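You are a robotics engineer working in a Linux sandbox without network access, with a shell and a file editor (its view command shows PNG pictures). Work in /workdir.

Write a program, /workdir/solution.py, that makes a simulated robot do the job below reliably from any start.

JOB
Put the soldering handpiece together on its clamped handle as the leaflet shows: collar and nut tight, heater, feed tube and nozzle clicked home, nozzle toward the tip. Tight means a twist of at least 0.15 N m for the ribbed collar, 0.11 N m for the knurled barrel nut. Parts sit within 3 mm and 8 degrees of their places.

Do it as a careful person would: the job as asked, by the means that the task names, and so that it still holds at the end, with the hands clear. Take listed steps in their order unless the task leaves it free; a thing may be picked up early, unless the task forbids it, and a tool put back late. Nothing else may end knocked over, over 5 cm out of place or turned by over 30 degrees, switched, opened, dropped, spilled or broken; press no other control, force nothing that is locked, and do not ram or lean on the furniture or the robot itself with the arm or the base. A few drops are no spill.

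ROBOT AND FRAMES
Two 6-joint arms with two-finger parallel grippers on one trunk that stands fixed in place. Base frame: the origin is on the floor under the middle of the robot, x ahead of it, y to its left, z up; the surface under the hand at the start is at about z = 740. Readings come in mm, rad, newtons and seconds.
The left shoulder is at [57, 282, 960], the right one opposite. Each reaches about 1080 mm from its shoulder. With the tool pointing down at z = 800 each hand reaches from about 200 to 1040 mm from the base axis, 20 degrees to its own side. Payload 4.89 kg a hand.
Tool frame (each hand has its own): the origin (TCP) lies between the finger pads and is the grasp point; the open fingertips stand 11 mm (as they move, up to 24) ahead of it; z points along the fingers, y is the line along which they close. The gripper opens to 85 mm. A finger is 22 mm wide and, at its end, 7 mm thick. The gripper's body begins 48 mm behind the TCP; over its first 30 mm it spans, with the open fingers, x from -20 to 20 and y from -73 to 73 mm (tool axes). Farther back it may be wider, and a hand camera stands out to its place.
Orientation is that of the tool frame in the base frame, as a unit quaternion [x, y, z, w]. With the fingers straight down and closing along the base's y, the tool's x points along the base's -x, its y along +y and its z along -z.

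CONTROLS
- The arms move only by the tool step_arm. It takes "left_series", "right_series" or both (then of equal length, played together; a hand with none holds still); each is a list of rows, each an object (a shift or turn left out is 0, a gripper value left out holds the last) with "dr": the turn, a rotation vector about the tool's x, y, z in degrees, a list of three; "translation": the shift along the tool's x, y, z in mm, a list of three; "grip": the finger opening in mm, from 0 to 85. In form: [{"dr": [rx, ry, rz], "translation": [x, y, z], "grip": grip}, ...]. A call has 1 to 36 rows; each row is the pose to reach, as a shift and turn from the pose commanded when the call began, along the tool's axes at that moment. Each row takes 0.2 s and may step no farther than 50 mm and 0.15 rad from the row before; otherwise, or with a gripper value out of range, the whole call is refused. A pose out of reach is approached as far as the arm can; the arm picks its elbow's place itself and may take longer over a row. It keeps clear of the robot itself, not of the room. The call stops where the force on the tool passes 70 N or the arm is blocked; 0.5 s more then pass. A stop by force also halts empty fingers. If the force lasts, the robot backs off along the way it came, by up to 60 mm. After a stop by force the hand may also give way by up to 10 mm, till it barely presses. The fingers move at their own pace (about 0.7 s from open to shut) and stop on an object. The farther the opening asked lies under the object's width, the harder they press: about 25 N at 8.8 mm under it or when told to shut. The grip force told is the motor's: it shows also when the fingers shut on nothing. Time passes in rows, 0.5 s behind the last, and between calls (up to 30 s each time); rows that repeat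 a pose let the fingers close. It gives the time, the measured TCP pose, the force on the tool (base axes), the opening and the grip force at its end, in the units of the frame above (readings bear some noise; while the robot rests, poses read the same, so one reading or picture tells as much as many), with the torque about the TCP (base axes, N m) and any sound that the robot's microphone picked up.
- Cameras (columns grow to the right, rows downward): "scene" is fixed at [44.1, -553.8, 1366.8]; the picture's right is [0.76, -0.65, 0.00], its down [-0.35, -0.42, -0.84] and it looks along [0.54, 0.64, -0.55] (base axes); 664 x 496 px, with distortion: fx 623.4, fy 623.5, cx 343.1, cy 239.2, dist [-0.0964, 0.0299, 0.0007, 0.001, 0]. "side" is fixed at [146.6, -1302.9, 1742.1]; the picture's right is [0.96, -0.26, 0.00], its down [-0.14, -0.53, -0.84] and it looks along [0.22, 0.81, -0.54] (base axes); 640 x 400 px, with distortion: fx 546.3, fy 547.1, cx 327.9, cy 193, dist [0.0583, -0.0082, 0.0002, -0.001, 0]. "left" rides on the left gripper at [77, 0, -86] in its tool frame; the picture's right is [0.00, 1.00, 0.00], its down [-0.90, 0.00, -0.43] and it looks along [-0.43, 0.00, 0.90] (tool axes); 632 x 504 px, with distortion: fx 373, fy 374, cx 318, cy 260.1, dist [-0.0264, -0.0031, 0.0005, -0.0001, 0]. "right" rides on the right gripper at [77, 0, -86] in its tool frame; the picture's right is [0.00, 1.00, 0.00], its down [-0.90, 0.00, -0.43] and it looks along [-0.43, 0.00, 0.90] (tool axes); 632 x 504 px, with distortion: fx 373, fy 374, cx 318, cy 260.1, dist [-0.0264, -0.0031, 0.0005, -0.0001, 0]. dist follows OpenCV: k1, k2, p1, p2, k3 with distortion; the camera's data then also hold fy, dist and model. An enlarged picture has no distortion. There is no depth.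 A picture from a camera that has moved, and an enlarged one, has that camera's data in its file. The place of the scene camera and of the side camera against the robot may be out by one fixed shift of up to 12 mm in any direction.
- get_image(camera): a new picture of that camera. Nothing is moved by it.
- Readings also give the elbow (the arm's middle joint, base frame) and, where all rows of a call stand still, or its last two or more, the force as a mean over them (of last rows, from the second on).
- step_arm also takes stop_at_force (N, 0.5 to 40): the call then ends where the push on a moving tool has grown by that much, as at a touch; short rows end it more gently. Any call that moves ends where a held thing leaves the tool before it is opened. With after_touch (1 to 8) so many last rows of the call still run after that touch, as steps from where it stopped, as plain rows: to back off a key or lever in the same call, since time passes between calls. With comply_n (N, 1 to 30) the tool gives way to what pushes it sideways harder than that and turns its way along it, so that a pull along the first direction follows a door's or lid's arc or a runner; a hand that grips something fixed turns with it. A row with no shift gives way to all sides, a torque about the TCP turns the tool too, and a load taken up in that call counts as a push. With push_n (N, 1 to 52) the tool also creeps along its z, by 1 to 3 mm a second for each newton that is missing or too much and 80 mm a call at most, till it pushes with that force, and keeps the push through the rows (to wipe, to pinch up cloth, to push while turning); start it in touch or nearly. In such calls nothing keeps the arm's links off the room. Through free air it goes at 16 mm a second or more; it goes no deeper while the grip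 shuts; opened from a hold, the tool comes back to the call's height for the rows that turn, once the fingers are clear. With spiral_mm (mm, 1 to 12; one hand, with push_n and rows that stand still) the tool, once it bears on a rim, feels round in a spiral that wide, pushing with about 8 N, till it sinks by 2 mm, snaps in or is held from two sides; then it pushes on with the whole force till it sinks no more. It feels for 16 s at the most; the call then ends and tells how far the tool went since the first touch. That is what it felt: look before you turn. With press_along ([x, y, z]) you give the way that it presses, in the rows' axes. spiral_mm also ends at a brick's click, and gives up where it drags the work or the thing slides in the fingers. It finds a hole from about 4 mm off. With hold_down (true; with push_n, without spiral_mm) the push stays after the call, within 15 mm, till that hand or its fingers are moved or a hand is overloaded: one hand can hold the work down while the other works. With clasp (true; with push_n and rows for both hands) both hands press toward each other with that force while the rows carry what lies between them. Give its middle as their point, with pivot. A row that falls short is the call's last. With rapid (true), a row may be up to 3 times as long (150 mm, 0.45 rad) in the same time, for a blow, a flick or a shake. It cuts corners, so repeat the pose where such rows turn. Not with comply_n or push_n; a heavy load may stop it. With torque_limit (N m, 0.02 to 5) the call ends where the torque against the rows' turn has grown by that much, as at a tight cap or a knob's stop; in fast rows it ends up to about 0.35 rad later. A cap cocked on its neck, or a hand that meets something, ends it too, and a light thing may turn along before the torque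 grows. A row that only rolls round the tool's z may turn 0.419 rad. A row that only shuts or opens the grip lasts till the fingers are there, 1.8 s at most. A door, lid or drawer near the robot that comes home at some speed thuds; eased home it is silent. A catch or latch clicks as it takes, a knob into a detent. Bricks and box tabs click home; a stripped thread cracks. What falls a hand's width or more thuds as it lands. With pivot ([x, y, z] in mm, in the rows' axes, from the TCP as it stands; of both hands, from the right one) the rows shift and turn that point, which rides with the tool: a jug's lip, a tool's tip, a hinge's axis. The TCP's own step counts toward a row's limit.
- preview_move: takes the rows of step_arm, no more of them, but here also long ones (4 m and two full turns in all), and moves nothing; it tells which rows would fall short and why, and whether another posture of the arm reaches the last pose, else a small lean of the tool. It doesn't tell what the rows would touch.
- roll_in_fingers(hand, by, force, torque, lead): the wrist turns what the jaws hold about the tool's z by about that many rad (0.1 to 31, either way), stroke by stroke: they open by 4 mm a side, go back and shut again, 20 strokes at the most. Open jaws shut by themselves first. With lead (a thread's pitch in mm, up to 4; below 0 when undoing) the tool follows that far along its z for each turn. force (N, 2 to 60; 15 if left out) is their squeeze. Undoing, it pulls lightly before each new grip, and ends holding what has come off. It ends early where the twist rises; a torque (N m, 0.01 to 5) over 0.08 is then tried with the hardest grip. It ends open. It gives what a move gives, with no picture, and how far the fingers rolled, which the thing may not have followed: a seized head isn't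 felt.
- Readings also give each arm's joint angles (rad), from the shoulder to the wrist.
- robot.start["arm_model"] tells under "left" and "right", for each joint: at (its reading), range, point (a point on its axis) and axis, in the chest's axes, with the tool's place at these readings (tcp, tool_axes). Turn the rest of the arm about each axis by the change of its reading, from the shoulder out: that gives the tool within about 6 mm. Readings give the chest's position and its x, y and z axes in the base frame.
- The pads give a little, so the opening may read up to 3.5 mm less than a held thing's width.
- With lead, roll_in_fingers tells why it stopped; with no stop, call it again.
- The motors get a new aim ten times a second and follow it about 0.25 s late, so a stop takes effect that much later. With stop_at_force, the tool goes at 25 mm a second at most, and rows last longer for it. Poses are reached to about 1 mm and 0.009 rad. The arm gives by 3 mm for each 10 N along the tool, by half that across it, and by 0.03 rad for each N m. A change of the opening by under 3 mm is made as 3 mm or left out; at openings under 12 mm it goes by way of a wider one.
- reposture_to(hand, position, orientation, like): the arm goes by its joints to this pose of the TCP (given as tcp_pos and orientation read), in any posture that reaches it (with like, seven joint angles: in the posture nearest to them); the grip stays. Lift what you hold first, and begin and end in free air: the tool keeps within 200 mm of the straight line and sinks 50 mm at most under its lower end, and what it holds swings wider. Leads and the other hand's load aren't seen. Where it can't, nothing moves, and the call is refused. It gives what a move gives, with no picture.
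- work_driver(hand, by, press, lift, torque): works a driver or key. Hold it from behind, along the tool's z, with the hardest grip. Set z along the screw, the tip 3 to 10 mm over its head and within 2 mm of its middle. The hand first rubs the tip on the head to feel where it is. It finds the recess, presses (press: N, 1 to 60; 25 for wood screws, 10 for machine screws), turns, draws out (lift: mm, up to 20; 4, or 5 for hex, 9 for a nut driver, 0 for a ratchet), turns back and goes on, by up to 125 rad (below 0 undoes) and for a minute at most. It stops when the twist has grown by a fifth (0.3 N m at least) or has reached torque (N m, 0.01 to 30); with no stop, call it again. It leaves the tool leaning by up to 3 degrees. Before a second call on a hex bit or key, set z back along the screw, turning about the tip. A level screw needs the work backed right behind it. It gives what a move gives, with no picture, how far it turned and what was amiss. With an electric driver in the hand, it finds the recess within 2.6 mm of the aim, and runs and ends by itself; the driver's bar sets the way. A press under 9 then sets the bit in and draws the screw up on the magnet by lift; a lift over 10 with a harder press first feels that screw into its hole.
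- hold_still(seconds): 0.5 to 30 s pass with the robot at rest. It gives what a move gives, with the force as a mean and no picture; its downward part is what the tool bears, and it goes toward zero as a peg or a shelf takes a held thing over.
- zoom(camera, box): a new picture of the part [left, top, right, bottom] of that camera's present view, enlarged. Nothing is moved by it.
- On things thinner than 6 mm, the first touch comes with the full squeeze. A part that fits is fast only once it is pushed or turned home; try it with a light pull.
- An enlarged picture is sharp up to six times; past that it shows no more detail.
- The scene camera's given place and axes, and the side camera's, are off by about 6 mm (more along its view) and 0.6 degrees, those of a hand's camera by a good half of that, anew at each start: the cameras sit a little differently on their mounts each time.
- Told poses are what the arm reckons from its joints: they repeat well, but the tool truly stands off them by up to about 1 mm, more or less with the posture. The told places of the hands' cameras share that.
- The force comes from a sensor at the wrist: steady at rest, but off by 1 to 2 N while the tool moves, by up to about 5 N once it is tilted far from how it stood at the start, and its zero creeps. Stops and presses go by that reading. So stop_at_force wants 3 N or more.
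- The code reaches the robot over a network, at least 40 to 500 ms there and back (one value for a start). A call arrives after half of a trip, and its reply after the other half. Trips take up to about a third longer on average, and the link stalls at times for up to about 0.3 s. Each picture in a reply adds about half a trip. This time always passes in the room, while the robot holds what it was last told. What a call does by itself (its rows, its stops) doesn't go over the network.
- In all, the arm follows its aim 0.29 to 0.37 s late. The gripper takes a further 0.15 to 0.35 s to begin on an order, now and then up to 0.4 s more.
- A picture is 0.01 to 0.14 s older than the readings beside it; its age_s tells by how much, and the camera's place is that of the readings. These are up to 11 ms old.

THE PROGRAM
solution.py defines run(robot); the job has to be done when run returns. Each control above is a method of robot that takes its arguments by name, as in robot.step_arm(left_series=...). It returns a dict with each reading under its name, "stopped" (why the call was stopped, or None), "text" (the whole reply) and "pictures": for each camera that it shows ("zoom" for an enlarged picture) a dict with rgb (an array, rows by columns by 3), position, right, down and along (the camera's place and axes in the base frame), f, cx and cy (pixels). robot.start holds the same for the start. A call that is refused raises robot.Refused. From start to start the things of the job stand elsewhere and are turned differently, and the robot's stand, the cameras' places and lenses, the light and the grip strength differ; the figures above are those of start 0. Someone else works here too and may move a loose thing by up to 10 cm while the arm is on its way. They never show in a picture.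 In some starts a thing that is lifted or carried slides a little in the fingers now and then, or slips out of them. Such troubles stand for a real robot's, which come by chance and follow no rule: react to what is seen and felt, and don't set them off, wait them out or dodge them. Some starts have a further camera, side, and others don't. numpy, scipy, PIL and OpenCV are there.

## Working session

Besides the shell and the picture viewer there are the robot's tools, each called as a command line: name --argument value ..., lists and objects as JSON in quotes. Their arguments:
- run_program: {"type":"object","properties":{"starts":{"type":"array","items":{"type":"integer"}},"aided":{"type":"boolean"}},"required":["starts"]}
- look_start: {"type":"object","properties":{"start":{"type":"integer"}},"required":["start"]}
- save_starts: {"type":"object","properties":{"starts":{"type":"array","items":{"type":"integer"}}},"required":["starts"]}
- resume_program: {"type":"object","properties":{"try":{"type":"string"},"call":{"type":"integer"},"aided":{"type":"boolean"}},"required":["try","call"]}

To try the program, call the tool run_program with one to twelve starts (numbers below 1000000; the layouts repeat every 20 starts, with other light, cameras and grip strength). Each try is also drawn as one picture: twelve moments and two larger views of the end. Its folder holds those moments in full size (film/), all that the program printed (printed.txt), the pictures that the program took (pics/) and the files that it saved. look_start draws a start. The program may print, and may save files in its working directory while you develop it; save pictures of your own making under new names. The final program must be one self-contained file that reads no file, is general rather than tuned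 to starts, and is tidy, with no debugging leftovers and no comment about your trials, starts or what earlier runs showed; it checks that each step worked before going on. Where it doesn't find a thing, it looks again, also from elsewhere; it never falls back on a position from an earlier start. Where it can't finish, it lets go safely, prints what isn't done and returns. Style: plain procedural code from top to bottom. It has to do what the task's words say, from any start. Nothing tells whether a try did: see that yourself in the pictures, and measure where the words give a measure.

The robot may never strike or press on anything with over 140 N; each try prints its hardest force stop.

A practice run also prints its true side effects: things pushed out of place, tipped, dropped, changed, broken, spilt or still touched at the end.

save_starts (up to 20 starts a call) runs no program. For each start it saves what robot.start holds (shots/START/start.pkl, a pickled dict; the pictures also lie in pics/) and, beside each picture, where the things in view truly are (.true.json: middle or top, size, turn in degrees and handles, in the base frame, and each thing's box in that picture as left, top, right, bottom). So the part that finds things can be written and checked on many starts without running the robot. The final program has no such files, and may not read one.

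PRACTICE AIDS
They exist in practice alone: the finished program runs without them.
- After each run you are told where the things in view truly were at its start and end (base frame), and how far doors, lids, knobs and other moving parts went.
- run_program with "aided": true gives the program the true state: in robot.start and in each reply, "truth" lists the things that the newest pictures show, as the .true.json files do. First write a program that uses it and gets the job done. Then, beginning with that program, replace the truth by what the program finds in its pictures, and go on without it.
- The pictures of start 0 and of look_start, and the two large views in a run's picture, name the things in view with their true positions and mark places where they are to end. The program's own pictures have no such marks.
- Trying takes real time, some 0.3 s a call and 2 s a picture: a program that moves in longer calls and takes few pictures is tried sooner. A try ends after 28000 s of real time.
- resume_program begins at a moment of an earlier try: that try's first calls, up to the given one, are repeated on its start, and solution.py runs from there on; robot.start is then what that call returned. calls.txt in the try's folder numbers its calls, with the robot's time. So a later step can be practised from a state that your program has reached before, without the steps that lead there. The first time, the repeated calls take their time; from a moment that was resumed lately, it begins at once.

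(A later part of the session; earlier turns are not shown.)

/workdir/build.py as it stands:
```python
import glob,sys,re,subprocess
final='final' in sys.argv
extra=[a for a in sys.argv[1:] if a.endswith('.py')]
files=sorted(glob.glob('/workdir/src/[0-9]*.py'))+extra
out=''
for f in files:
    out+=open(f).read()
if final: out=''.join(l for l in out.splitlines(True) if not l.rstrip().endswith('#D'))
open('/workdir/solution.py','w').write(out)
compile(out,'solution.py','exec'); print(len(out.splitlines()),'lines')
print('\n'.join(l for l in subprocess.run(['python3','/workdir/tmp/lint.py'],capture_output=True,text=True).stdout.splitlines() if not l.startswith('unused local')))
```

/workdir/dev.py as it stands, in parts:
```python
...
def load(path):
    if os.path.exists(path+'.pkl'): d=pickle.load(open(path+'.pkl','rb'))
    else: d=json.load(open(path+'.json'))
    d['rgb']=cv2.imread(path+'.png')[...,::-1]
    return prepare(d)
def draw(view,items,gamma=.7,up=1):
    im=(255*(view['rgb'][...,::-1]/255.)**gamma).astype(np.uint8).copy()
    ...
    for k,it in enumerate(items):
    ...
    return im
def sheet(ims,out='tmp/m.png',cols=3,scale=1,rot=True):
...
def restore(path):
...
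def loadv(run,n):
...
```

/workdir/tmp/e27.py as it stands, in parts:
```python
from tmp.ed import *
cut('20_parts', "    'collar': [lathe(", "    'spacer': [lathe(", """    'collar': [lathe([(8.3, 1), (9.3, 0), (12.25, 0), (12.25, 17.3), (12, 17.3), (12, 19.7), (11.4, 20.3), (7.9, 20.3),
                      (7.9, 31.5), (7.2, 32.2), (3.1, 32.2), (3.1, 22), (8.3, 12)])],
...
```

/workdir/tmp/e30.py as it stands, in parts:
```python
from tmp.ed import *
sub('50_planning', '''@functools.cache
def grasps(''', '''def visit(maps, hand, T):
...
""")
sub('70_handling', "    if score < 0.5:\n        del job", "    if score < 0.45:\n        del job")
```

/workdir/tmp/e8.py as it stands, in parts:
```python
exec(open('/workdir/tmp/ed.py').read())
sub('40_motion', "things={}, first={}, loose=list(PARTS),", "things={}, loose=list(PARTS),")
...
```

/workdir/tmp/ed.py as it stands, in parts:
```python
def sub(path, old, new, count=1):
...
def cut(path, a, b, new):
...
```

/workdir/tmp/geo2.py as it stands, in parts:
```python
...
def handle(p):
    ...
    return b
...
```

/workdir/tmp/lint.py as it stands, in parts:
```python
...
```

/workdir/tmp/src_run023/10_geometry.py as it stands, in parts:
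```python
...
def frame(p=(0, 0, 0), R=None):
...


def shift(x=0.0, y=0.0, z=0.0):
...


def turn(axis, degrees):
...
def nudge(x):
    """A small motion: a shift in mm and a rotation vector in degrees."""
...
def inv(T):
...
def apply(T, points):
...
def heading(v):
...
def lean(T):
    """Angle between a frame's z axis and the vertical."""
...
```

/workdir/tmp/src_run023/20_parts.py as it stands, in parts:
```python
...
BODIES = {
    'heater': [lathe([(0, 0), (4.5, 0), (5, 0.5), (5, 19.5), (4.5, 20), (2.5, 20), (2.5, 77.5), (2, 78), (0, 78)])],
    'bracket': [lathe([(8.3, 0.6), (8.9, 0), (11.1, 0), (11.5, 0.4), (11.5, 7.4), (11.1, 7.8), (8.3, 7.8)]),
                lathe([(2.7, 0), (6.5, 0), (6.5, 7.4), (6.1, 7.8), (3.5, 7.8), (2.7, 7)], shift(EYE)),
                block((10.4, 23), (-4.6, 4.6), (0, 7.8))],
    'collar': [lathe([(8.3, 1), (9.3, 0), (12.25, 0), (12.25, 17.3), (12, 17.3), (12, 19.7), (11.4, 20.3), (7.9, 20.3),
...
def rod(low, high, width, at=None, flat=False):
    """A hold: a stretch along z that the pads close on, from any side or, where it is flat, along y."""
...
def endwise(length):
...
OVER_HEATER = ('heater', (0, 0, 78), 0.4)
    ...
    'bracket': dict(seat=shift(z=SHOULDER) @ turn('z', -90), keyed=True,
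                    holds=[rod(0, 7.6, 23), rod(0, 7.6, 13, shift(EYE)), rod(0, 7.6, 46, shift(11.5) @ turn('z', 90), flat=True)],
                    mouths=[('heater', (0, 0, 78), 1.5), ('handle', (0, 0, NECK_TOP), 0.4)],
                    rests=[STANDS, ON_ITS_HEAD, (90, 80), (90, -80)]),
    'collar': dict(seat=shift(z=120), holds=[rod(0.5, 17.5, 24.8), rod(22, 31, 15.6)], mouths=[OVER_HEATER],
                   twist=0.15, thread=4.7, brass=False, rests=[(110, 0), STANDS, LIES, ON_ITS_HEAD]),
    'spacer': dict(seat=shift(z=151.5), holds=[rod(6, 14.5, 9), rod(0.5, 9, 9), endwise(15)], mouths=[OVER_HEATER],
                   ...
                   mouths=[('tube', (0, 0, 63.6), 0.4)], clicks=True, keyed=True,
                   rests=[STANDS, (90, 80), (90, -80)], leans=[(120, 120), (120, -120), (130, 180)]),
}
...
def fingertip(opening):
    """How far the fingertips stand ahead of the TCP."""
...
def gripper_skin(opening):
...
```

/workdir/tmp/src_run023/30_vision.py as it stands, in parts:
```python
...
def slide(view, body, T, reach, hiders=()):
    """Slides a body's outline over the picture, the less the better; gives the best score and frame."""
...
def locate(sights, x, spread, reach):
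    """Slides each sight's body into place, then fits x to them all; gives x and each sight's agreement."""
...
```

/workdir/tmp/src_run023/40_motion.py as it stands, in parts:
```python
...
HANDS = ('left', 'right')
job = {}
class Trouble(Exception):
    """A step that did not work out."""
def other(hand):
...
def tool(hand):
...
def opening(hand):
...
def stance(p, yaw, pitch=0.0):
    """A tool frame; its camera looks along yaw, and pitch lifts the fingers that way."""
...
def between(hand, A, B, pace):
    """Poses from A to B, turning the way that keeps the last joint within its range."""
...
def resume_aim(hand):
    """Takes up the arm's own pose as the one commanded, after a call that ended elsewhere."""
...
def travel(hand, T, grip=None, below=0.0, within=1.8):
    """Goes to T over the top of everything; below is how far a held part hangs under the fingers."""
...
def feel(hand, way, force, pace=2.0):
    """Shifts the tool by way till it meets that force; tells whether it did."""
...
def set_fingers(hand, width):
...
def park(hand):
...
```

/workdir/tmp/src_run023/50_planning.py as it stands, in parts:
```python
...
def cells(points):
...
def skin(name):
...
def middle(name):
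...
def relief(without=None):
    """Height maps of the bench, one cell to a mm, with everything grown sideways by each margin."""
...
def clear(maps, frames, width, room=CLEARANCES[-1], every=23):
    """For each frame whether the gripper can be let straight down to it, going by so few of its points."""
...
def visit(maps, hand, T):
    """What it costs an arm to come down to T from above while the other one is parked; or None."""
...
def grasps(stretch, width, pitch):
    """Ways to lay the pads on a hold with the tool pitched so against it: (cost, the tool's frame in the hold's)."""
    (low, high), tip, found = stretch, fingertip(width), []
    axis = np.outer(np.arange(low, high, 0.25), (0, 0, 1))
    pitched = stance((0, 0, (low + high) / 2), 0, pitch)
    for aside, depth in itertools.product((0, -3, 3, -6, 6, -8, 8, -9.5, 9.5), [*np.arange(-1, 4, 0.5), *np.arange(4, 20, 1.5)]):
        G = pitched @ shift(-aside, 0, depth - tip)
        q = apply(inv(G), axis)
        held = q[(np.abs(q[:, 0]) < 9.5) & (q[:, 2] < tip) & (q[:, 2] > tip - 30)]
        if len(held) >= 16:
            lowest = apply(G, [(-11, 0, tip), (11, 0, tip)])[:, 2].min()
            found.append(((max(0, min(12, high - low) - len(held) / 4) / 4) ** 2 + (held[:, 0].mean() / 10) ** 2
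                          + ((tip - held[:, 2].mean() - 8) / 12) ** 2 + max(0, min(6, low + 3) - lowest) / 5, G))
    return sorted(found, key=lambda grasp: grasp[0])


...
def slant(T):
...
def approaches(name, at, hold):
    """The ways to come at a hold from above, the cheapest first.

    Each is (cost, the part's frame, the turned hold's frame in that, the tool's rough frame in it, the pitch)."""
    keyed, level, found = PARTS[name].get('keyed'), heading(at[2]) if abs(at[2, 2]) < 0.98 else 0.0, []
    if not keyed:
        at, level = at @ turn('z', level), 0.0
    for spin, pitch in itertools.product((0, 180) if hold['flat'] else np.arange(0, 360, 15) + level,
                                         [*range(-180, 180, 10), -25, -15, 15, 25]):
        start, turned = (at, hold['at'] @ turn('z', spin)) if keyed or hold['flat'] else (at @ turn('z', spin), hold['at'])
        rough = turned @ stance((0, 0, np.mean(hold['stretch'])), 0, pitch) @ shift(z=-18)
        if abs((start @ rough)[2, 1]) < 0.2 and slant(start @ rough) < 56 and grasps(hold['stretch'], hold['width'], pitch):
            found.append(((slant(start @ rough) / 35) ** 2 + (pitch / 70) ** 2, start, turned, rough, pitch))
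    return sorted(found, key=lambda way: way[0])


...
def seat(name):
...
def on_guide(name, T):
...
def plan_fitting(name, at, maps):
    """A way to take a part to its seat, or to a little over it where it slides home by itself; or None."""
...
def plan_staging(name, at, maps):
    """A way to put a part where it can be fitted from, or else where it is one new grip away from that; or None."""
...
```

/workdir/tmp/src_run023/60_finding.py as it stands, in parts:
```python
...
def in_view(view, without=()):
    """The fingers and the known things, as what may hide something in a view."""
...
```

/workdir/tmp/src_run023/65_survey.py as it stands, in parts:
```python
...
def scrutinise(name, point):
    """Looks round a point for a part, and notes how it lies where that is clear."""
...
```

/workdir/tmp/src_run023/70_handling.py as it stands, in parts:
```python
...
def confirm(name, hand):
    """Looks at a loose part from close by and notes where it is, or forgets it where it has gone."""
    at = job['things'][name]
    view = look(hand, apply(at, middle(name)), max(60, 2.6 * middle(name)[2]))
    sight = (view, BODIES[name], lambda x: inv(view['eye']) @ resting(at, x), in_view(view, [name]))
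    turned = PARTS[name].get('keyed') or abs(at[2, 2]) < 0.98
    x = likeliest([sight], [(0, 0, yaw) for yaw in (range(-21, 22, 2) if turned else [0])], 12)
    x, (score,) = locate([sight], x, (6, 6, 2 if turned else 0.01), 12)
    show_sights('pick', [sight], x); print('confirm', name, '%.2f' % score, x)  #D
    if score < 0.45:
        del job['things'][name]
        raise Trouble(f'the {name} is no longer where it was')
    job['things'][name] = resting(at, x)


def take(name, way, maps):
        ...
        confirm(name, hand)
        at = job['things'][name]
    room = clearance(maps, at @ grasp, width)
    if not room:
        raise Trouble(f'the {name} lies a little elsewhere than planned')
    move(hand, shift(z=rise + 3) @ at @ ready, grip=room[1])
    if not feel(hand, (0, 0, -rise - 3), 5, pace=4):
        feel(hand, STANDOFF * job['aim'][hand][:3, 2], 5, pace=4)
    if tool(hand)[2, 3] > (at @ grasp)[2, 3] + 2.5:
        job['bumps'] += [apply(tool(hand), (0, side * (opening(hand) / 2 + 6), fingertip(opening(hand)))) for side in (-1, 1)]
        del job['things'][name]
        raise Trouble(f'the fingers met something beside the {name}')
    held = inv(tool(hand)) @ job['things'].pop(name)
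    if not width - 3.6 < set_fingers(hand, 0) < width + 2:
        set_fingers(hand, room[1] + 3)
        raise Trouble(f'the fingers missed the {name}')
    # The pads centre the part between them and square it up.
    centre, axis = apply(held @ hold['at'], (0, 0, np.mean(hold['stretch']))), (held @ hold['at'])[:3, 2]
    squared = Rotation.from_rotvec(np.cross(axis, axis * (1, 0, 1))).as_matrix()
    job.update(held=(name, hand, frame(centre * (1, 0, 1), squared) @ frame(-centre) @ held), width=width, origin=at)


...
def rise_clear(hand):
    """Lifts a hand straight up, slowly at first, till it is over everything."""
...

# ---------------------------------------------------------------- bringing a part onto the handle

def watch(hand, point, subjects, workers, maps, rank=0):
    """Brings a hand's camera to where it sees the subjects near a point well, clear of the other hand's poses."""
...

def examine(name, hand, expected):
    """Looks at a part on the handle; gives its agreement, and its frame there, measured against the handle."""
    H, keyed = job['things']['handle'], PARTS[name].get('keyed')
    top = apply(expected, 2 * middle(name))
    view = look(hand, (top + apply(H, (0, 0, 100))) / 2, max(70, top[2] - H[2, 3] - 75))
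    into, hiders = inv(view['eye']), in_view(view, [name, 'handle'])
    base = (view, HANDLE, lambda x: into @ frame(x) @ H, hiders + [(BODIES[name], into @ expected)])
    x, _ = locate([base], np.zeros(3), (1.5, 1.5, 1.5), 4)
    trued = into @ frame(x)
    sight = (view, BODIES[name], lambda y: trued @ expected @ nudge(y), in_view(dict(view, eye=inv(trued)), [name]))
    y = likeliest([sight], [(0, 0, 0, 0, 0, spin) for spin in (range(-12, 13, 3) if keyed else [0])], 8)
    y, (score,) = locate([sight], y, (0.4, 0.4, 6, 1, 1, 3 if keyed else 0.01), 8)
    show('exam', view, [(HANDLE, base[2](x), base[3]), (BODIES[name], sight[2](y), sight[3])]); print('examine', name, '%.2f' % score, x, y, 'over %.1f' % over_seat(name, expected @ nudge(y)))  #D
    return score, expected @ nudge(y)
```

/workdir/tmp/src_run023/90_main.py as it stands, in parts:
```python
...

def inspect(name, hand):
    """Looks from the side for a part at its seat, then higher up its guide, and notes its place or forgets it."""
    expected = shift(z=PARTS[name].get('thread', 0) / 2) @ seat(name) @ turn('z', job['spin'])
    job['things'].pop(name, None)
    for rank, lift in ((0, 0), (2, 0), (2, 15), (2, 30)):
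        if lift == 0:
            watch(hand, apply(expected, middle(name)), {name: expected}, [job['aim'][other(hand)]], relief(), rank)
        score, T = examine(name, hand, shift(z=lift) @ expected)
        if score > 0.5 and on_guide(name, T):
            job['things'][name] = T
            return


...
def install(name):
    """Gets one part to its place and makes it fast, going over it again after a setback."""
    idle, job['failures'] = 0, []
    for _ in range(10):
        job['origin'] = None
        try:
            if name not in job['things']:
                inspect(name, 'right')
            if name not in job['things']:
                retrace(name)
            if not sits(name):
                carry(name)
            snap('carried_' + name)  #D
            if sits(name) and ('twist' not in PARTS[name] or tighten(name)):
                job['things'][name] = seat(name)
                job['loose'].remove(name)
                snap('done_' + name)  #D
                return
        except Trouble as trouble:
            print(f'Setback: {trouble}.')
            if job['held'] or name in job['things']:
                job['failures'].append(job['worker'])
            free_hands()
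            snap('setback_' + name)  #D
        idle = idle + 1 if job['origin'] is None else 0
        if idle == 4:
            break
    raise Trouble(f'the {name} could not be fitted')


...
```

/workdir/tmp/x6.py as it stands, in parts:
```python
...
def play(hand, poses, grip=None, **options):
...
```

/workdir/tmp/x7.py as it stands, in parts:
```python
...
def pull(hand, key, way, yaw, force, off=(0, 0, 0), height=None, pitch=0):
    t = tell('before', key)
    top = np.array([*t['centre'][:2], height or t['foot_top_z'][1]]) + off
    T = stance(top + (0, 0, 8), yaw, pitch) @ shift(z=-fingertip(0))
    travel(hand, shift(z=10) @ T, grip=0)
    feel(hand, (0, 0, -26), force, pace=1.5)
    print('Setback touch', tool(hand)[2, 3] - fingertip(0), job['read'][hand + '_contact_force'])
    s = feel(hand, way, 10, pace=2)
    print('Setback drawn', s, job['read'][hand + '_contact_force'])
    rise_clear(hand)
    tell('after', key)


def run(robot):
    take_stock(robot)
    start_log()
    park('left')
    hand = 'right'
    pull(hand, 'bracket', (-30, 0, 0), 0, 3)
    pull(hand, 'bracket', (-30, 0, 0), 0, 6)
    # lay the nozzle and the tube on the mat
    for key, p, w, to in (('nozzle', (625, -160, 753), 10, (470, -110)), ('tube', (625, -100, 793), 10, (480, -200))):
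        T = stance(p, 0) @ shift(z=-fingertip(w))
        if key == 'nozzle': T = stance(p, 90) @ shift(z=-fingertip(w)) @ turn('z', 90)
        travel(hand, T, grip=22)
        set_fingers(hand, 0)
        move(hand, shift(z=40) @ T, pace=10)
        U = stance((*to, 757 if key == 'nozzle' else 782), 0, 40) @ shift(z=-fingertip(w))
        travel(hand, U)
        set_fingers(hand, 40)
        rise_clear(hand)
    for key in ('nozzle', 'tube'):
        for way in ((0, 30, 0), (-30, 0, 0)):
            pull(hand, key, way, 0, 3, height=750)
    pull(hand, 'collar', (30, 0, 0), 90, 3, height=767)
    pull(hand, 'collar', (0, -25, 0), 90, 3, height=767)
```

run_program --starts '[0]' --aided true

```text
start 0: the program ran to its end; ended at 156 s after 71 calls; force stops 0; side effects: none; picture: runs/024_start0/film.png
truly, at the start (base frame, mm): feed bracket middle [477.0, -17.0, 744.0], turned 106.0 degrees; brass spacer middle [559.0, -130.0, 747.0], turned -82.0 degrees; soldering tip middle [550.0, 240.0, 776.0], turned 90.0 degrees; steel barrel middle [590.0, 185.0, 773.0], turned -31.0 degrees; ceramic heater middle [610.0, 240.0, 787.0], turned -90.0 degrees; ribbed collar middle [633.0, -17.0, 753.0], turned -8.0 degrees; knurled barrel nut middle [418.0, -128.0, 747.0], turned -124.0 degrees; feed tube middle [625.0, -100.0, 780.0], turned -90.0 degrees; bent nozzle middle [616.0, -160.0, 772.0], turned 0.0 degrees; orange-banded potentiometer middle [529.0, -313.0, 761.0], turned -90.0 degrees; orange-sleeved lead middle [637.0, -313.0, 760.0]; blue-banded potentiometer middle [529.0, -359.0, 761.0], turned -90.0 degrees; blue-sleeved lead middle [637.0, -359.0, 760.0]; purple-banded potentiometer middle [529.0, -405.0, 761.0], turned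 -90.0 degrees; purple-sleeved lead middle [637.0, -405.0, 760.0]; three-way plug middle [740.0, -317.0, 745.0], turned -90.0 degrees
truly, at the end (base frame, mm): feed bracket middle [477.0, -17.0, 744.0], turned 106.0 degrees; brass spacer middle [559.0, -130.0, 747.0], turned -82.0 degrees; soldering tip middle [550.0, 240.0, 776.0], turned 90.0 degrees; steel barrel middle [590.0, 185.0, 773.0], turned -31.0 degrees; ceramic heater middle [610.0, 240.0, 787.0], turned -90.0 degrees; ribbed collar middle [629.0, -22.0, 752.0], turned -80.0 degrees; knurled barrel nut middle [322.0, -102.0, 747.0], turned -121.0 degrees; feed tube middle [470.0, -195.0, 745.0], turned -90.0 degrees; bent nozzle middle [445.0, -117.0, 744.0], turned -78.0 degrees; leaflet middle [838.0, -17.0, 873.0], turned -79.0 degrees; orange-sleeved lead middle [637.0, -313.0, 760.0]; orange-banded potentiometer middle [529.0, -313.0, 761.0], turned -90.0 degrees; three-way plug middle [740.0, -317.0, 745.0], turned -90.0 degrees; blue-sleeved lead middle [637.0, -359.0, 760.0]; blue-banded potentiometer middle [529.0, -359.0, 761.0], turned -90.0 degrees; three-way plug middle [740.0, -354.0, 745.0], turned -90.0 degrees
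#2 Setback before feed bracket [477.0, -17.0, 744.0] 0 106.0
#4 Setback touch 748.1106336825588 [0.1, 0.7, 1.0]
#5 Setback drawn False [0.0, 0.3, 0.3]
#8 Setback after feed bracket [477.0, -17.0, 744.0] 0 106.0
#9 Setback before feed bracket [477.0, -17.0, 744.0] 0 106.0
#11 Setback touch 748.1106336825588 [0.3, 0.3, 1.5]
#12 Setback drawn False [0.6, 0.1, -0.2]
#15 Setback after feed bracket [477.0, -17.0, 744.0] 0 106.0
#30 Setback before bent nozzle [445.0, -117.0, 744.0] 90 -77.0
#32 Setback touch 745.5106336825589 [-0.2, 0.0, 0.2]
#33 Setback drawn False [0.0, 0.2, 0.0]
#36 Setback after bent nozzle [445.0, -118.0, 744.0] 101 -78.0
#37 Setback before bent nozzle [445.0, -118.0, 744.0] 101 -78.0
#39 Setback touch 746.5106336825589 [-0.4, 0.6, 1.9]
#40 Setback drawn False [0.2, 0.1, -0.2]
#43 Setback after bent nozzle [445.0, -117.0, 744.0] 90 -78.0
#44 Setback before feed tube [470.0, -200.0, 745.0] 90 -90.0
#46 Setback touch 750.5106336825589 [0.0, 0.0, 1.0]
#47 Setback drawn False [0.1, -0.5, -0.2]
#50 Setback after feed tube [470.0, -195.0, 745.0] 90 -90.0
#51 Setback before feed tube [470.0, -195.0, 745.0] 90 -90.0
#53 Setback touch 750.2106336825589 [-0.2, -0.4, 0.9]
#54 Setback drawn False [0.3, -0.4, -0.1]
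#57 Setback after feed tube [470.0, -195.0, 745.0] 90 -90.0
#58 Setback before ribbed collar [633.0, -17.0, 753.0] 110 -8.0
#60 Setback touch 766.1106336825588 [-0.3, 0.2, 0.4]
#61 Setback drawn False [-0.8, -0.3, -0.1]
#64 Setback after ribbed collar [631.0, -16.0, 752.0] 99 13.0
#65 Setback before ribbed collar [631.0, -16.0, 752.0] 99 13.0
#67 Setback touch 765.8106336825589 [-0.4, 0.1, 0.9]
#68 Setback drawn False [-0.4, 0.3, 0.2]
#71 Setback after ribbed collar [629.0, -22.0, 752.0] 109 -80.0
```

```bash
cd /workdir && ./py - <<'E'
s=open('tmp/x7.py').read()
s=s.replace("""    feel(hand, (0, 0, -26), force, pace=1.5)
""","""    feel(hand, (0, 0, -26), 3, pace=1.5)
    play(hand, [job['aim'][hand]] * 3, push_n=force, press_along=(-job['aim'][hand][2, :3]).tolist())
    resume_aim(hand)
""").replace("""    s = feel(hand, way, 10, pace=2)
""","""    s = play(hand, between(hand, job['aim'][hand], frame(way) @ job['aim'][hand], 2), push_n=force, press_along=(-job['aim'][hand][2, :3]).tolist())['stopped']
    resume_aim(hand)
    print('Setback end', tool(hand)[2, 3] - fingertip(0))
""").replace("0, 3, height=750","0, 4, height=750").replace("90, 3, height","90, 4, height")
s=s.replace("    top = np.array([*t['centre'][:2], height or t['foot_top_z'][1]]) + off\n","    top = np.array([*t['centre'][:2], height or t['foot_top_z'][1]]) + off\n    if key == 'nozzle': top += apply(turn('z', t['yaw'] + 90), (0, 0, 0))\n")
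open('tmp/x7.py','w').write(s)
E
python3 build.py tmp/x7.py
```

```text
1908 lines
unused top: {'run'}
```

run_program --starts '[0]' --aided true

```text
start 0: the program ran to its end; ended at 168 s after 81 calls; force stops 0; side effects: none; picture: runs/025_start0/film.png
truly, at the start (base frame, mm): feed bracket middle [477.0, -17.0, 744.0], turned 106.0 degrees; brass spacer middle [559.0, -130.0, 747.0], turned -82.0 degrees; soldering tip middle [550.0, 240.0, 776.0], turned 90.0 degrees; steel barrel middle [590.0, 185.0, 773.0], turned -31.0 degrees; ceramic heater middle [610.0, 240.0, 787.0], turned -90.0 degrees; ribbed collar middle [633.0, -17.0, 753.0], turned -8.0 degrees; knurled barrel nut middle [418.0, -128.0, 747.0], turned -124.0 degrees; feed tube middle [625.0, -100.0, 780.0], turned -90.0 degrees; bent nozzle middle [616.0, -160.0, 772.0], turned 0.0 degrees; orange-banded potentiometer middle [529.0, -313.0, 761.0], turned -90.0 degrees; orange-sleeved lead middle [637.0, -313.0, 760.0]; blue-banded potentiometer middle [529.0, -359.0, 761.0], turned -90.0 degrees; blue-sleeved lead middle [637.0, -359.0, 760.0]; purple-banded potentiometer middle [529.0, -405.0, 761.0], turned -90.0 degrees; purple-sleeved lead middle [637.0, -405.0, 760.0]; three-way plug middle [740.0, -317.0, 745.0], turned -90.0 degrees
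truly, at the end (base frame, mm): feed bracket middle [476.0, -17.0, 744.0], turned 106.0 degrees; brass spacer middle [559.0, -130.0, 747.0], turned -82.0 degrees; soldering tip middle [550.0, 240.0, 776.0], turned 90.0 degrees; steel barrel middle [590.0, 185.0, 773.0], turned -31.0 degrees; ceramic heater middle [610.0, 240.0, 787.0], turned -90.0 degrees; ribbed collar middle [633.0, -18.0, 752.0], turned -8.0 degrees; knurled barrel nut middle [418.0, -128.0, 747.0], turned -124.0 degrees; feed tube middle [469.0, -190.0, 745.0], turned 90.0 degrees; bent nozzle middle [431.0, -97.0, 744.0], turned 9.0 degrees; leaflet middle [838.0, -17.0, 873.0], turned -79.0 degrees; orange-sleeved lead middle [637.0, -313.0, 760.0]; orange-banded potentiometer middle [529.0, -313.0, 761.0], turned -90.0 degrees; three-way plug middle [740.0, -317.0, 745.0], turned -90.0 degrees; blue-sleeved lead middle [637.0, -359.0, 760.0]; blue-banded potentiometer middle [529.0, -359.0, 761.0], turned -90.0 degrees; three-way plug middle [740.0, -354.0, 745.0], turned -90.0 degrees
#2 Setback before feed bracket [477.0, -17.0, 744.0] 0 106.0
#5 Setback touch 748.0106336825589 [-0.5, 0.3, 2.8]
#6 Setback end 743.9106336825589
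#6 Setback drawn None [0.3, 0.2, 0.2]
#9 Setback after feed bracket [477.0, -17.0, 744.0] 0 106.0
#10 Setback before feed bracket [477.0, -17.0, 744.0] 0 106.0
#13 Setback touch 748.0106336825589 [-1.7, -0.8, 6.1]
#14 Setback end 740.3106336825589
#14 Setback drawn None [1.0, -0.5, 2.1]
#17 Setback after feed bracket [476.0, -17.0, 744.0] 0 106.0
#33 Setback before bent nozzle [444.0, -104.0, 744.0] 90 74.0
#36 Setback touch 746.0106336825589 [-0.9, 0.3, 4.7]
#37 Setback end 746.0106336825589
#37 Setback drawn None [-0.3, -0.1, 1.6]
#40 Setback after bent nozzle [445.0, -76.0, 744.0] 101 -68.0
#41 Setback before bent nozzle [445.0, -76.0, 744.0] 101 -68.0
#44 Setback touch 746.7106336825589 [-1.1, -0.8, 5.3]
#45 Setback end 744.0106336825589
#45 Setback drawn None [1.0, -0.1, 2.7]
#48 Setback after bent nozzle [431.0, -97.0, 744.0] 90 9.0
#49 Setback before feed tube [469.0, -199.0, 745.0] 90 -91.0
#52 Setback touch 750.2106336825589 [-1.0, 0.2, 4.9]
#53 Setback end 741.4106336825589
#53 Setback drawn None [-0.3, -0.1, 0.2]
#56 Setback after feed tube [470.0, -190.0, 745.0] 90 89.0
#57 Setback before feed tube [470.0, -190.0, 745.0] 90 89.0
#60 Setback touch 750.1106336825588 [-0.6, -0.2, 3.3]
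#61 Setback end 750.1106336825588
#61 Setback drawn None [1.1, 0.4, 2.8]
#65 Setback after feed tube [469.0, -190.0, 745.0] 90 90.0
#66 Setback before ribbed collar [633.0, -17.0, 753.0] 110 -8.0
#69 Setback touch 765.6106336825588 [-0.8, 1.6, 3.7]
#70 Setback end 751.8106336825589
#70 Setback drawn None [-0.5, 0.2, -0.1]
#73 Setback after ribbed collar [638.0, -14.0, 752.0] 109 16.0
#74 Setback before ribbed collar [638.0, -14.0, 752.0] 109 16.0
#77 Setback touch 765.7106336825589 [-1.5, 1.4, 3.2]
#78 Setback end 761.0106336825589
#78 Setback drawn None [0.2, 0.5, 0.0]
#81 Setback after ribbed collar [633.0, -18.0, 752.0] 109 -8.0
```

```bash
cd /workdir && cat tmp/ed.py && cat > tmp/e31.py <<'E'
exec(open('/workdir/tmp/ed.py').read())
sub('20_parts', """rod(0, 7.6, 46, shift(11.5) @ turn('z', 90), flat=True)],""",
 """rod(0, 7.6, 46, shift(11.5) @ turn('z', 90), flat=True),
                           rod(-11, 11, 7.8, shift(11.5, 0, 3.9) @ turn('y', 90) @ turn('z', 90), flat=True)],""")
sub('20_parts', "rod(22, 31, 15.6)], mouths=[OVER_HEATER],\n                   twist", "rod(22, 31, 15.6), endwise(32.2)],\n                   mouths=[OVER_HEATER], twist")
sub('20_parts', "leans=[(120, 120), (120, -120), (130, 180)]", "leans=[(120, 120), (120, -120), (130, 180), (70, 0)]")
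sub('50_planning', """        if len(held) >= 16:
            lowest = apply(G, [(-11, 0, tip), (11, 0, tip)])[:, 2].min()
            found.append(((max(0, min(12, high - low) - len(held) / 4) / 4) ** 2 + (held[:, 0].mean() / 10) ** 2
                          + ((tip - held[:, 2].mean() - 8) / 12) ** 2 + max(0, min(6, low + 3) - lowest) / 5, G))
""", """        if len(held) >= 16 and held[:, 2].min() < tip - 1.4:
            lowest, bite = apply(G, [(-11, 0, tip), (11, 0, tip)])[:, 2].min(), tip - held[:, 2].min()
            found.append(((max(0, min(12, high - low) - len(held) / 4) / 4) ** 2 + (held[:, 0].mean() / 10) ** 2 + max(0, 3 - bite)
                          + ((tip - held[:, 2].mean() - 8) / 12) ** 2 + max(0, min(6, low + 3) - lowest) / 5, G))
""")
sub('50_planning', "if abs((start @ rough)[2, 1]) < 0.2 and slant", "if abs((start @ rough)[2, 1]) < (0.4 if hold['flat'] else 0.2) and slant")
E
./py tmp/e31.py && cat tmp/p4.py && ls tmp/drop*.pkl
```

```text
def sub(path, old, new, count=1):
    path='/workdir/src/'+path.removesuffix('.py')+'.py' if '/' not in path else path
    s=open(path).read()
    assert s.count(old)>=1, (path, old[:60])
    open(path,'w').write(s.replace(old,new,count))
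def cut(path, a, b, new):
    path='/workdir/src/'+path.removesuffix('.py')+'.py' if '/' not in path else path
    s=open(path).read(); i=s.index(a); j=s.index(b,i) if b else len(s)
    open(path,'w').write(s[:i]+new+s[j:])
from tmp.sv import *
import sys
def desc(w): return '%s c%.1f w%.0f sl %.0f/%.0f op %d/%d ->t%.0f%s'%(w['hand'][0],w['cost'],w['hold']['width'],slant(w['start']@w['grasp']),slant(w['goal']@w['grasp']),w['open_to_take'],w['open_to_leave'],lean(w['goal']),'G' if on_guide(n,w['goal']) else '') if w else 'NONE'
names=[a for a in sys.argv[1:] if not a.isdigit()] or list(PARTS)
for s in [int(a) for a in sys.argv[1:] if a.isdigit()]:
    job.update(pickle.load(open(f'tmp/drop{s}.pkl','rb')),bumps=[]); H=job['things']['handle']; print(s,H[:3,3])
    drops=dict(job['things'])
    for n in PARTS:
        if n in drops and n in names:
            first=pickle.load(open(f'runs/020_start{s}/record.pkl','rb'))['before']
            k=list(PARTS).index(n)
            job['things']={'handle':H}|{m:(seat(m) if i<k else first[m]) for i,m in enumerate(PARTS) if m!=n}
            job['things'][n]=at=drops[n]; job['loose']=list(PARTS)[k:]
            t=time.time(); maps=relief(n); out=[]; T=at
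            for _ in range(5):
                w=plan_fitting(n,T,maps)
                if w: out.append(desc(w)); break
                w=plan_staging(n,T,maps); out.append(desc(w))
                if not w: break
                T=w['goal']
            if len(out)>1 or out[0]=='NONE': print('   %-8s %3.0fs tilt %3.0f'%(n,time.time()-t,lean(at)),np.round(apply(at,middle(n))-H[:3,3]),' | '.join(out),flush=True)
tmp/drop60.pkl
tmp/drop64.pkl
tmp/drop65.pkl
tmp/drop66.pkl
tmp/drop67.pkl
tmp/drop69.pkl
tmp/drop70.pkl
tmp/drop71.pkl
tmp/drop73.pkl
tmp/drop74.pkl
tmp/drop75.pkl
tmp/drop88.pkl
```

```bash
cd /workdir && cat > tmp/q2.py <<'E'
exec(open('/workdir/dev.py').read())
import sys,time,builtins
cases={91:('nozzle',888,(947,949,951),(699,-102,746)),93:('collar',399,(594,596,598),(560,-45,752)),97:('bracket',202,(392,394,396),(595,99,751)),100:('collar',460,(665,667,669),(743,-93,752)),94:('nozzle',1169,(1077,1079,1081),(506,-188,745))}
show=lambda *a:None
for s in map(int,sys.argv[1:]):
    name,snapn,vs,p=cases[s]
    restore(f'runs/023_start{s}/s{snapn:03d}_*')
    views=[loadv(f'/workdir/runs/023_start{s}',n) for n in vs]
    look_round=lambda *a:views
    scrutinise(name,np.array(p,float))
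    pickle.dump((name,dict(job)),open(f'tmp/stuck{s}.pkl','wb'))
E
(./py tmp/q2.py 91 93 97 | grep found) & ./py tmp/q2.py 100 94 | tail -9; wait
cat > tmp/q3.py <<'E'
exec(open('/workdir/dev.py').read())
import sys,time
def desc(w): return '%s c%.1f w%.0f sl %.0f/%.0f op %d/%d ->t%.0f%s'%(w['hand'][0],w['cost'],w['hold']['width'],slant(w['start']@w['grasp']),slant(w['goal']@w['grasp']),w['open_to_take'],w['open_to_leave'],lean(w['goal']),'G' if on_guide(n,w['goal']) else '') if w else 'NONE'
for s in map(int,sys.argv[1:]):
    n,j=pickle.load(open(f'tmp/stuck{s}.pkl','rb')); job.update(j); job['failures']=[]
    t=time.time(); maps=relief(n); out=[]; T=job['things'][n]
    for _ in range(5):
        w=plan_fitting(n,T,maps)
        if w: out.append(desc(w)); break
        w=plan_staging(n,T,maps); out.append(desc(w))
        if not w: break
        T=w['goal']
    print(s,n,'%.0fs'%(time.time()-t),' | '.join(out),flush=True)
E
./py tmp/q3.py 91 94 & ./py tmp/q3.py 93 97 100; wait
```

```text
found collar 0.78 [743.23 -93.57 752.87] tilt 100
       nozzle [ 506.  -184.2  753.5] tilt 70 0.65 [-0.31 -0.03  0.57  6.25  1.32  0.51]
       nozzle [ 505.6  -183.93  753.97] tilt 71 0.65 [ 0.06 -0.15 -0.14  5.6   2.22  0.77]
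       nozzle [ 505.6 -184.   754. ] tilt 71 0.65 [-0.03  0.02 -0.68  5.92  1.7  -0.32]
       nozzle [ 505.33 -183.4   753.57] tilt 71 0.66 [ 0.21 -0.44 -0.24  7.67  1.32  0.26]
       nozzle [ 521.2  -184.53  757.8 ] tilt 139 0.30 [ 0.8  -1.79 -2.86  0.09  0.85  0.22]
       nozzle [ 494.47 -187.13  756.34] tilt 76 0.30 [-0.28  0.44 -0.33  1.06  0.49 -0.82]
       nozzle [ 505.55 -183.84  753.83] tilt 110 0.09 [ 0.11 -0.17 -0.2   2.87  0.19 -2.58]
found nozzle 0.66 [ 505.55 -183.84  753.83] tilt 70
found nozzle 0.68 [ 699.07 -101.82  745.54] tilt 98
found collar 0.82 [560.46 -45.55 752.07] tilt 110
found bracket 0.64 [595.31  98.9  751.68] tilt 90
93 collar 5s r c4.8 w32 sl 32/32 op 40/40 ->t110 | l c2.7 w25 sl 40/70 op 39/36 ->t0G
91 nozzle 52s NONE
94 nozzle 0s r c2.5 w10 sl 10/60 op 24/21 ->t0G
97 bracket 122s l c3.8 w8 sl 22/20 op 16/22 ->t90 | r c7.8 w46 sl 51/40 op 60/60 ->t0 | r c2.7 w23 sl 25/25 op 37/28 ->t0G
100 collar 3s r c3.2 w32 sl 10/20 op 40/46 ->t110 | l c2.7 w25 sl 40/70 op 39/36 ->t0G
```

```bash
cd /workdir && grep -n "dropped\|truth\|Setback\|snap\|examine" runs/023_start99/log.txt | head -30 | cut -c1-150; ls runs/023_start99 | grep exam | head -20 | tr '\n' ' '
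```

```text
65:== snap surveyed call 77 t 82.5 cpu 43
80:   #97 t=162 step_arm {'left_series': 21, 'stop_at_force': 25} [660.0, 29.8, 909.6] F [-1.1, 1.0, 18.1] w 4.8 | heard: snap
83:examine heater 0.75 [ 0.2  -0.42 -0.04] [-0.09  0.01  0.14  0.2   0.26  0.  ] over 0.1
84:== snap carried_heater call 104 t 170.3 cpu 49
85:== snap done_heater call 104 t 170.3 cpu 50
90:dropped bracket 12 14 [ 659.5    34.11 1039.84]
91:Setback: the bracket was let go for practice.
92:== snap setback_bracket call 119 t 205.4 cpu 56
94:examine bracket 0.05 [ 0.03 -0.32  0.16] [ 0.05  0.17 -0.16  0.28 -0.19 12.05] over -0.2
96:examine bracket -0.00 [-0.13 -0.47 -0.12] [-0.08 -0.36  0.21 -0.17  0.47 12.89] over 0.2
97:examine bracket 0.00 [-0.16 -0.1  -0.19] [ 0.08  0.43 -0.01  0.24 -0.06 -6.52] over 15.0
98:examine bracket -0.04 [-0.19 -0.27 -0.21] [-0.01 -0.05 -0.1  -0.08 -0.07 11.37] over 29.9
212:truth bracket [650.0, 24.0, 865.0] 25 -150.0
213:Setback: the bracket is not to be seen.
214:== snap setback_bracket call 253 t 452.7 cpu 157
216:examine bracket 0.06 [-0.04 -0.44  0.04] [ 0.09  0.22 -0.08  0.77 -0.32 12.2 ] over -0.1
218:examine bracket -0.00 [-0.17 -0.41  0.23] [-0.08 -0.32  0.22 -0.05  0.22 12.78] over 0.2
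219:examine bracket 0.00 [-0.12 -0.26  0.1 ] [ 0.05  0.24  0.    0.09 -0.08 -6.59] over 15.0
220:examine bracket -0.03 [-0.06 -0.25  0.12] [ 0.02  0.11 -0.1  -0.06 -0.28 10.3 ] over 29.9
330:truth bracket [650.0, 24.0, 865.0] 25 -150.0
331:Setback: the bracket is not to be seen.
332:== snap setback_bracket call 387 t 686.4 cpu 246
334:examine bracket 0.05 [-0.12 -0.28  0.01] [ 0.11  0.31 -0.21  0.18 -0.21 11.67] over -0.2
336:examine bracket -0.01 [-0.2  -0.36  0.19] [-0.08 -0.38  0.18 -0.12  0.35 12.87] over 0.2
337:examine bracket -0.00 [-0.11 -0.11  0.19] [ 0.05  0.22  0.04  0.31  0.06 -6.49] over 15.0
338:examine bracket -0.04 [-0.15 -0.17  0.15] [ 0.01  0.06 -0.08 -0.03  0.08 11.61] over 29.9
444:truth bracket [650.0, 24.0, 865.0] 25 -150.0
445:Setback: the bracket is not to be seen.
446:== snap setback_bracket call 521 t 949.2 cpu 365
448:examine bracket 0.08 [-0.23 -0.17 -0.07] [ 0.08  0.18 -0.17  0.27 -0.1  12.13] over -0.2
d104_exam.jpg d122_exam.jpg d124_exam.jpg d125_exam.jpg d126_exam.jpg d256_exam.jpg d258_exam.jpg d259_exam.jpg d260_exam.jpg d390_exam.jpg d392_exam.jpg d393_exam.jpg d394_exam.jpg d524_exam.jpg d526_exam.jpg d527_exam.jpg d528_exam.jpg 
```

```bash
cd /workdir && cat > tmp/e32.py <<'E'
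exec(open('/workdir/tmp/ed.py').read())
sub('70_handling', '''def examine(name, hand, expected):
    """Looks at a part on the handle; gives its agreement, and its frame there, measured against the handle."""
''', '''def examine(name, hand, expected, anyhow):
    """Looks at a part on the handle, turned much as expected or anyhow; gives its agreement, and its frame there."""
''')
cut('70_handling', "    sight = (view, BODIES[name], lambda y: trued @ expected @ nudge(y)", "    y, (score,) = locate([sight], y, (0.4", '''    turns = [turn('z', spin) for spin in (range(-12, 13, 3) if keyed else [0])]
    if keyed and anyhow:
        turns += [turn('z', spin) @ turn('y', droop) for spin in range(0, 360, 6) for droop in (0, 12, 24)]
    hiders = in_view(dict(view, eye=inv(trued)), [name])
    expected = max((expected @ R for R in turns), key=lambda T: slide(view, BODIES[name], trued @ T, 8, hiders)[0])
    sight, play = (view, BODIES[name], lambda y: trued @ expected @ nudge(y), hiders), 4 if lean(expected) > 6 else 1
''')
sub('70_handling', "locate([sight], y, (0.4, 0.4, 6, 1, 1, 3 if keyed else 0.01), 8)", "locate([sight], np.zeros(6), (0.4 * loose, 0.4 * loose, 6, loose, loose, 3 if keyed else 0.01), 8)")
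sub('70_handling', "    sight, play = (view", "    sight, loose = (view")
sub('90_main', "examine(name, hand, shift(z=lift) @ expected)", "examine(name, hand, shift(z=lift) @ expected, anyhow=rank > 0)")
sub('90_main', "((0, 0), (2, 0), (2, 15), (2, 30))", "((0, 0), (2, 0), (2, 13), (2, 27))")
sub('90_main', """    job['things'].pop(name, None)
    for rank""", """    job['things'].pop(name, None)
    for rank""")
sub('90_main', """            if name not in job['things']:
                inspect(name, 'right')
""", """            if name not in job['things']:
                park('left')
                inspect(name, 'right')
""")
# a different grip after a miss, and the push
cut('70_handling', "    if tool(hand)[2, 3] > (at @ grasp)[2, 3] + 2.5:", "    # The pads centre", '''    held, beside = inv(tool(hand)) @ job['things'].pop(name), opening(hand) / 2 + 6
    short = tool(hand)[2, 3] > (at @ grasp)[2, 3] + 2.5
    if short or not width - 3.6 < set_fingers(hand, 0) < width + 2:
        job['bumps'] += [apply(tool(hand), (0, side * beside, fingertip(room[1]) - 5)) for side in (-1, 1)]
        set_fingers(hand, room[1])
        raise Trouble(f'the fingers met something beside the {name}' if short else f'the fingers missed the {name}')
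''')
sub('70_handling', '''

# ---------------------------------------------------------------- bringing a part onto''', '''

def push_clear(name, maps):
    """Pushes a part that cannot be taken where it is toward more room, and forgets its place."""
    way = None if on_guide(name, job['things'][name]) else plan_pushing(name, job['things'][name], maps)
    del job['things'][name]
    if not way:
        raise Trouble(f'there is no room to take the {name}')
    hand, start, end = way
    print('push', name, hand, start[:3, 3], end[:3, 3], slant(start))  #D
    park(other(hand))
    travel(hand, shift(z=30) @ start, grip=0)
    if not feel(hand, (0, 0, -30), 4, pace=3):
        feel(hand, (end - start)[:3, 3], 6, pace=3)
    rise_clear(hand)


# ---------------------------------------------------------------- bringing a part onto''')
sub('90_main', """        del job['things'][name]
        raise Trouble(f'there is no room to take the {name}')
""", """        return push_clear(name, maps)
""")
open('/workdir/src/50_planning.py','a').write('''

def plan_pushing(name, at, maps):
    """A hand and the two poses between which its shut fingers push a part toward more room; or None."""
    points, whole = apply(at, skin(name)[::5]), relief()
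    crowding = cv2.GaussianBlur(np.minimum(maps[2] - job['table'], 60), (0, 0), 20)
    lanes = [frame((*points.mean(0)[:2], points[:, 2].min())) @ turn('z', bearing) for bearing in range(0, 360, 15)]
    for lane in sorted(lanes, key=lambda lane: crowding[cells(apply(lane, (50, 0, 0)))]):
        blocked = [np.mean(points[:, 2] + 1 < maps[2][cells(points + far * lane[:3, 0])]) for far in range(0, 51, 10)]
        if max(blocked) > blocked[0] + 0.05:
            continue
        rear = apply(inv(lane), points)[:, 0].min() - 25
        for pitch, aside, yaw in itertools.product((0, 20, -20, 40), (0, 4, -4, 8, -8), range(0, 360, 30)):
            T = stance((0, aside, 0), yaw, pitch) @ shift(z=-fingertip(0))
            T = shift(z=2 - apply(T, gripper_skin(13))[:, 2].min()) @ T
            poses = np.array([lane @ shift(x) @ T for x in np.linspace(rear, 30, 8)])
            if clear(whole, poses[:1], 0, every=1) and clear(maps, poses, 0, every=1).all():
                for hand in HANDS:
                    if all(visit(maps, hand, T) is not None for T in poses[::7]):
                        return hand, poses[0], poses[-1]
    return None
''')
E
./py tmp/e32.py && python3 build.py && cat > tmp/q4.py <<'E'
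exec(open('/workdir/dev.py').read())
import sys,time
for s in (91,93,97,100):
    n,j=pickle.load(open(f'tmp/stuck{s}.pkl','rb')); job.update(j); job['failures']=[]
    t=time.time(); w=plan_pushing(n,job['things'][n],relief(n))
    print(s,n,apply(job['things'][n],middle(n)),w and (w[0],w[1][:3,3],w[2][:3,3],slant(w[1]),heading(w[1][:3,1])),'%.0fs'%(time.time()-t))
restore('runs/023_start99/s119*'); ims=[]
H=job['things']['handle']
show=lambda tag,v,items:ims.append(draw(v,items))
for n,lift in ((122,0),(124,0),(125,13),(126,27)):
    look=lambda *a:loadv('/workdir/runs/023_start99',n)
    t=time.time(); s,T=examine('bracket','right',shift(z=lift)@seat('bracket'),n>122); print(s,lean(T),heading(T[:3,0]),T[:3,3]-H[:3,3],time.time()-t)
sheet(ims,cols=4,scale=.5)
E
./py tmp/q4.py
```

```text
1896 lines
unused top: {'run'}
91 nozzle [ 699.07 -101.82  745.54] ('left', array([684.78, -47.92, 767.47]), array([ 665.37, -120.36,  767.47]), 40.0, 74.99999999999999) 2s
93 collar [560.46 -45.55 752.07] None 2s
97 bracket [595.31  98.9  751.68] ('left', array([543.46, 110.74, 765.21]), array([617.39, 110.74, 765.21]), 0.0, -1.2722218725854067e-14) 1s
100 collar [743.23 -93.57 752.87] None 3s
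examine bracket 0.06 [ 0.03 -0.32  0.16] [ 0.08  0.15 -0.16  0.24 -0.22  0.06] over -0.2
0.05715825522753941 0.3290538560020234 -78.15258511204794 [  0.16  -0.05 111.84] 0.41956353187561035
examine bracket 0.43 [-0.13 -0.47 -0.12] [ 0.45 -0.49 -1.49 -1.79 -0.12  0.34] over -1.5
0.42585127116460153 12.005041345659105 54.13231856481646 [  0.47  -0.19 110.45] 2.3823304176330566
examine bracket 0.80 [-0.16 -0.07 -0.21] [ 0.45  1.38  2.   -2.24  0.68  0.89] over 14.6
0.7979824514839865 24.76377228506636 -149.2526939683969 [ -0.38  -1.81 126.64] 2.451348304748535
examine bracket -0.00 [-0.19 -0.27 -0.21] [-0.12 -0.08 -0.03  0.28  0.17  0.84] over 27.0
-0.004464100824034491 24.175484812804353 -149.2925447524857 [  0.07   0.13 139.02] 2.3344950675964355
```

View /workdir/tmp/m.png

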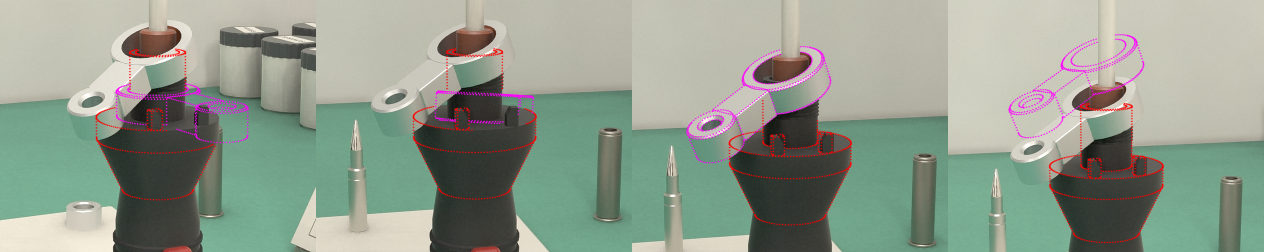

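```bash
cd /workdir && cat > tmp/q5.py <<'E'
exec(open('/workdir/dev.py').read())
import sys,time,re,builtins
show=lambda *a:None
print=lambda *a,**k:None
name=sys.argv[1]
for d in sorted(glob.glob('/workdir/runs/023_start*')):
    for f in sorted(glob.glob(d+f'/s*_setback_{name}.pkl.z'))[:1]:
        n0=int(os.path.basename(f)[1:].split('_')[0]); restore(f); job['things'].pop(name,None)
        ns=sorted(n for n in [int(os.path.basename(g)[1:].split('_')[0]) for g in glob.glob(d+'/d*_exam.jpg')] if n0<n<n0+16)
        out=[]
        for n,lift in zip(ns[1:],(0,13,27)):
            look=lambda *a:loadv(d,n)
            s,T=examine(name,'right',shift(z=lift)@seat(name),True); out.append('%.2f(%d)'%(s,lean(T)))
        builtins.print(name,d[-3:],out,flush=True)
E
./py tmp/q5.py bracket & ./py tmp/q5.py nozzle; wait
```

```text
nozzle t90 ['-0.01(24)', '0.04(22)', '0.14(11)']
bracket 100 ['0.41(12)', '0.47(10)', '0.32(12)']
nozzle t91 ['0.21(13)', '0.18(23)', '0.18(25)']
bracket t89 ['0.41(12)', '0.41(11)', '0.41(11)']
nozzle t94 ['0.09(24)', '0.09(12)', '0.05(9)']
nozzle t98 ['0.11(24)', '0.11(24)', '0.29(23)']
bracket t90 ['0.53(12)', '0.10(0)', '0.31(12)']
bracket t91 ['0.70(12)', '0.24(12)', '0.04(11)']
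bracket t92 ['0.48(12)', '0.33(10)', '0.40(10)']
bracket t93 ['0.35(13)', '0.56(12)', '0.30(13)']
bracket t94 ['0.40(13)', '0.37(10)', '0.32(12)']
bracket t96 ['0.22(12)', '0.42(11)', '0.36(12)']
bracket t97 ['0.41(12)', '0.29(10)', '0.34(11)']
bracket t98 ['0.75(11)', '0.34(12)', '0.06(10)']
bracket t99 ['0.43(12)', '0.80(24)', '-0.00(24)']
```

```bash
cd /workdir && cat > tmp/e33.py <<'E'
exec(open('/workdir/tmp/ed.py').read())
sub('70_handling', """        turns += [turn('z', spin) @ turn('y', droop) for spin in range(0, 360, 6) for droop in (0, 12, 24)]
""", """        turns += [turn('z', spin) @ turn('y', droop) for spin in range(0, 360, 6) for droop in (0, 12, 24)
                  if (trued @ expected @ turn('z', spin))[2, 0] < 0.6]
""")
sub('70_handling', "turned much as expected or anyhow; gives its agreement, and its frame there.", "turned as expected or any way but out of sight; gives its agreement and frame.")
sub('90_main', "def inspect(name, hand):", "def inspect(name, hand, anyhow=False):")
sub('90_main', "anyhow=rank > 0)", "anyhow)")
sub('90_main', """                park('left')
                inspect(name, 'right')
""", """                park(HANDS[idle % 2])
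                inspect(name, other(HANDS[idle % 2]), anyhow=idle > 0)
""")
E
./py tmp/e33.py; ./py tmp/q5.py bracket
```

```text
bracket 100 ['0.04(0)', '0.55(10)', '0.20(11)']
bracket t89 ['0.11(1)', '0.41(11)', '0.29(12)']
bracket t90 ['0.07(0)', '0.10(0)', '0.27(11)']
bracket t91 ['0.09(1)', '0.05(0)', '0.04(11)']
bracket t92 ['0.17(0)', '0.36(10)', '-0.02(12)']
bracket t93 ['0.15(1)', '0.56(12)', '0.30(13)']
bracket t94 ['0.02(0)', '0.43(12)', '0.32(12)']
bracket t96 ['0.12(0)', '0.42(10)', '-0.01(0)']
bracket t97 ['0.18(0)', '0.35(11)', '0.23(11)']
bracket t98 ['0.30(13)', '0.11(0)', '0.06(10)']
bracket t99 ['0.01(23)', '0.80(24)', '-0.00(24)']
```

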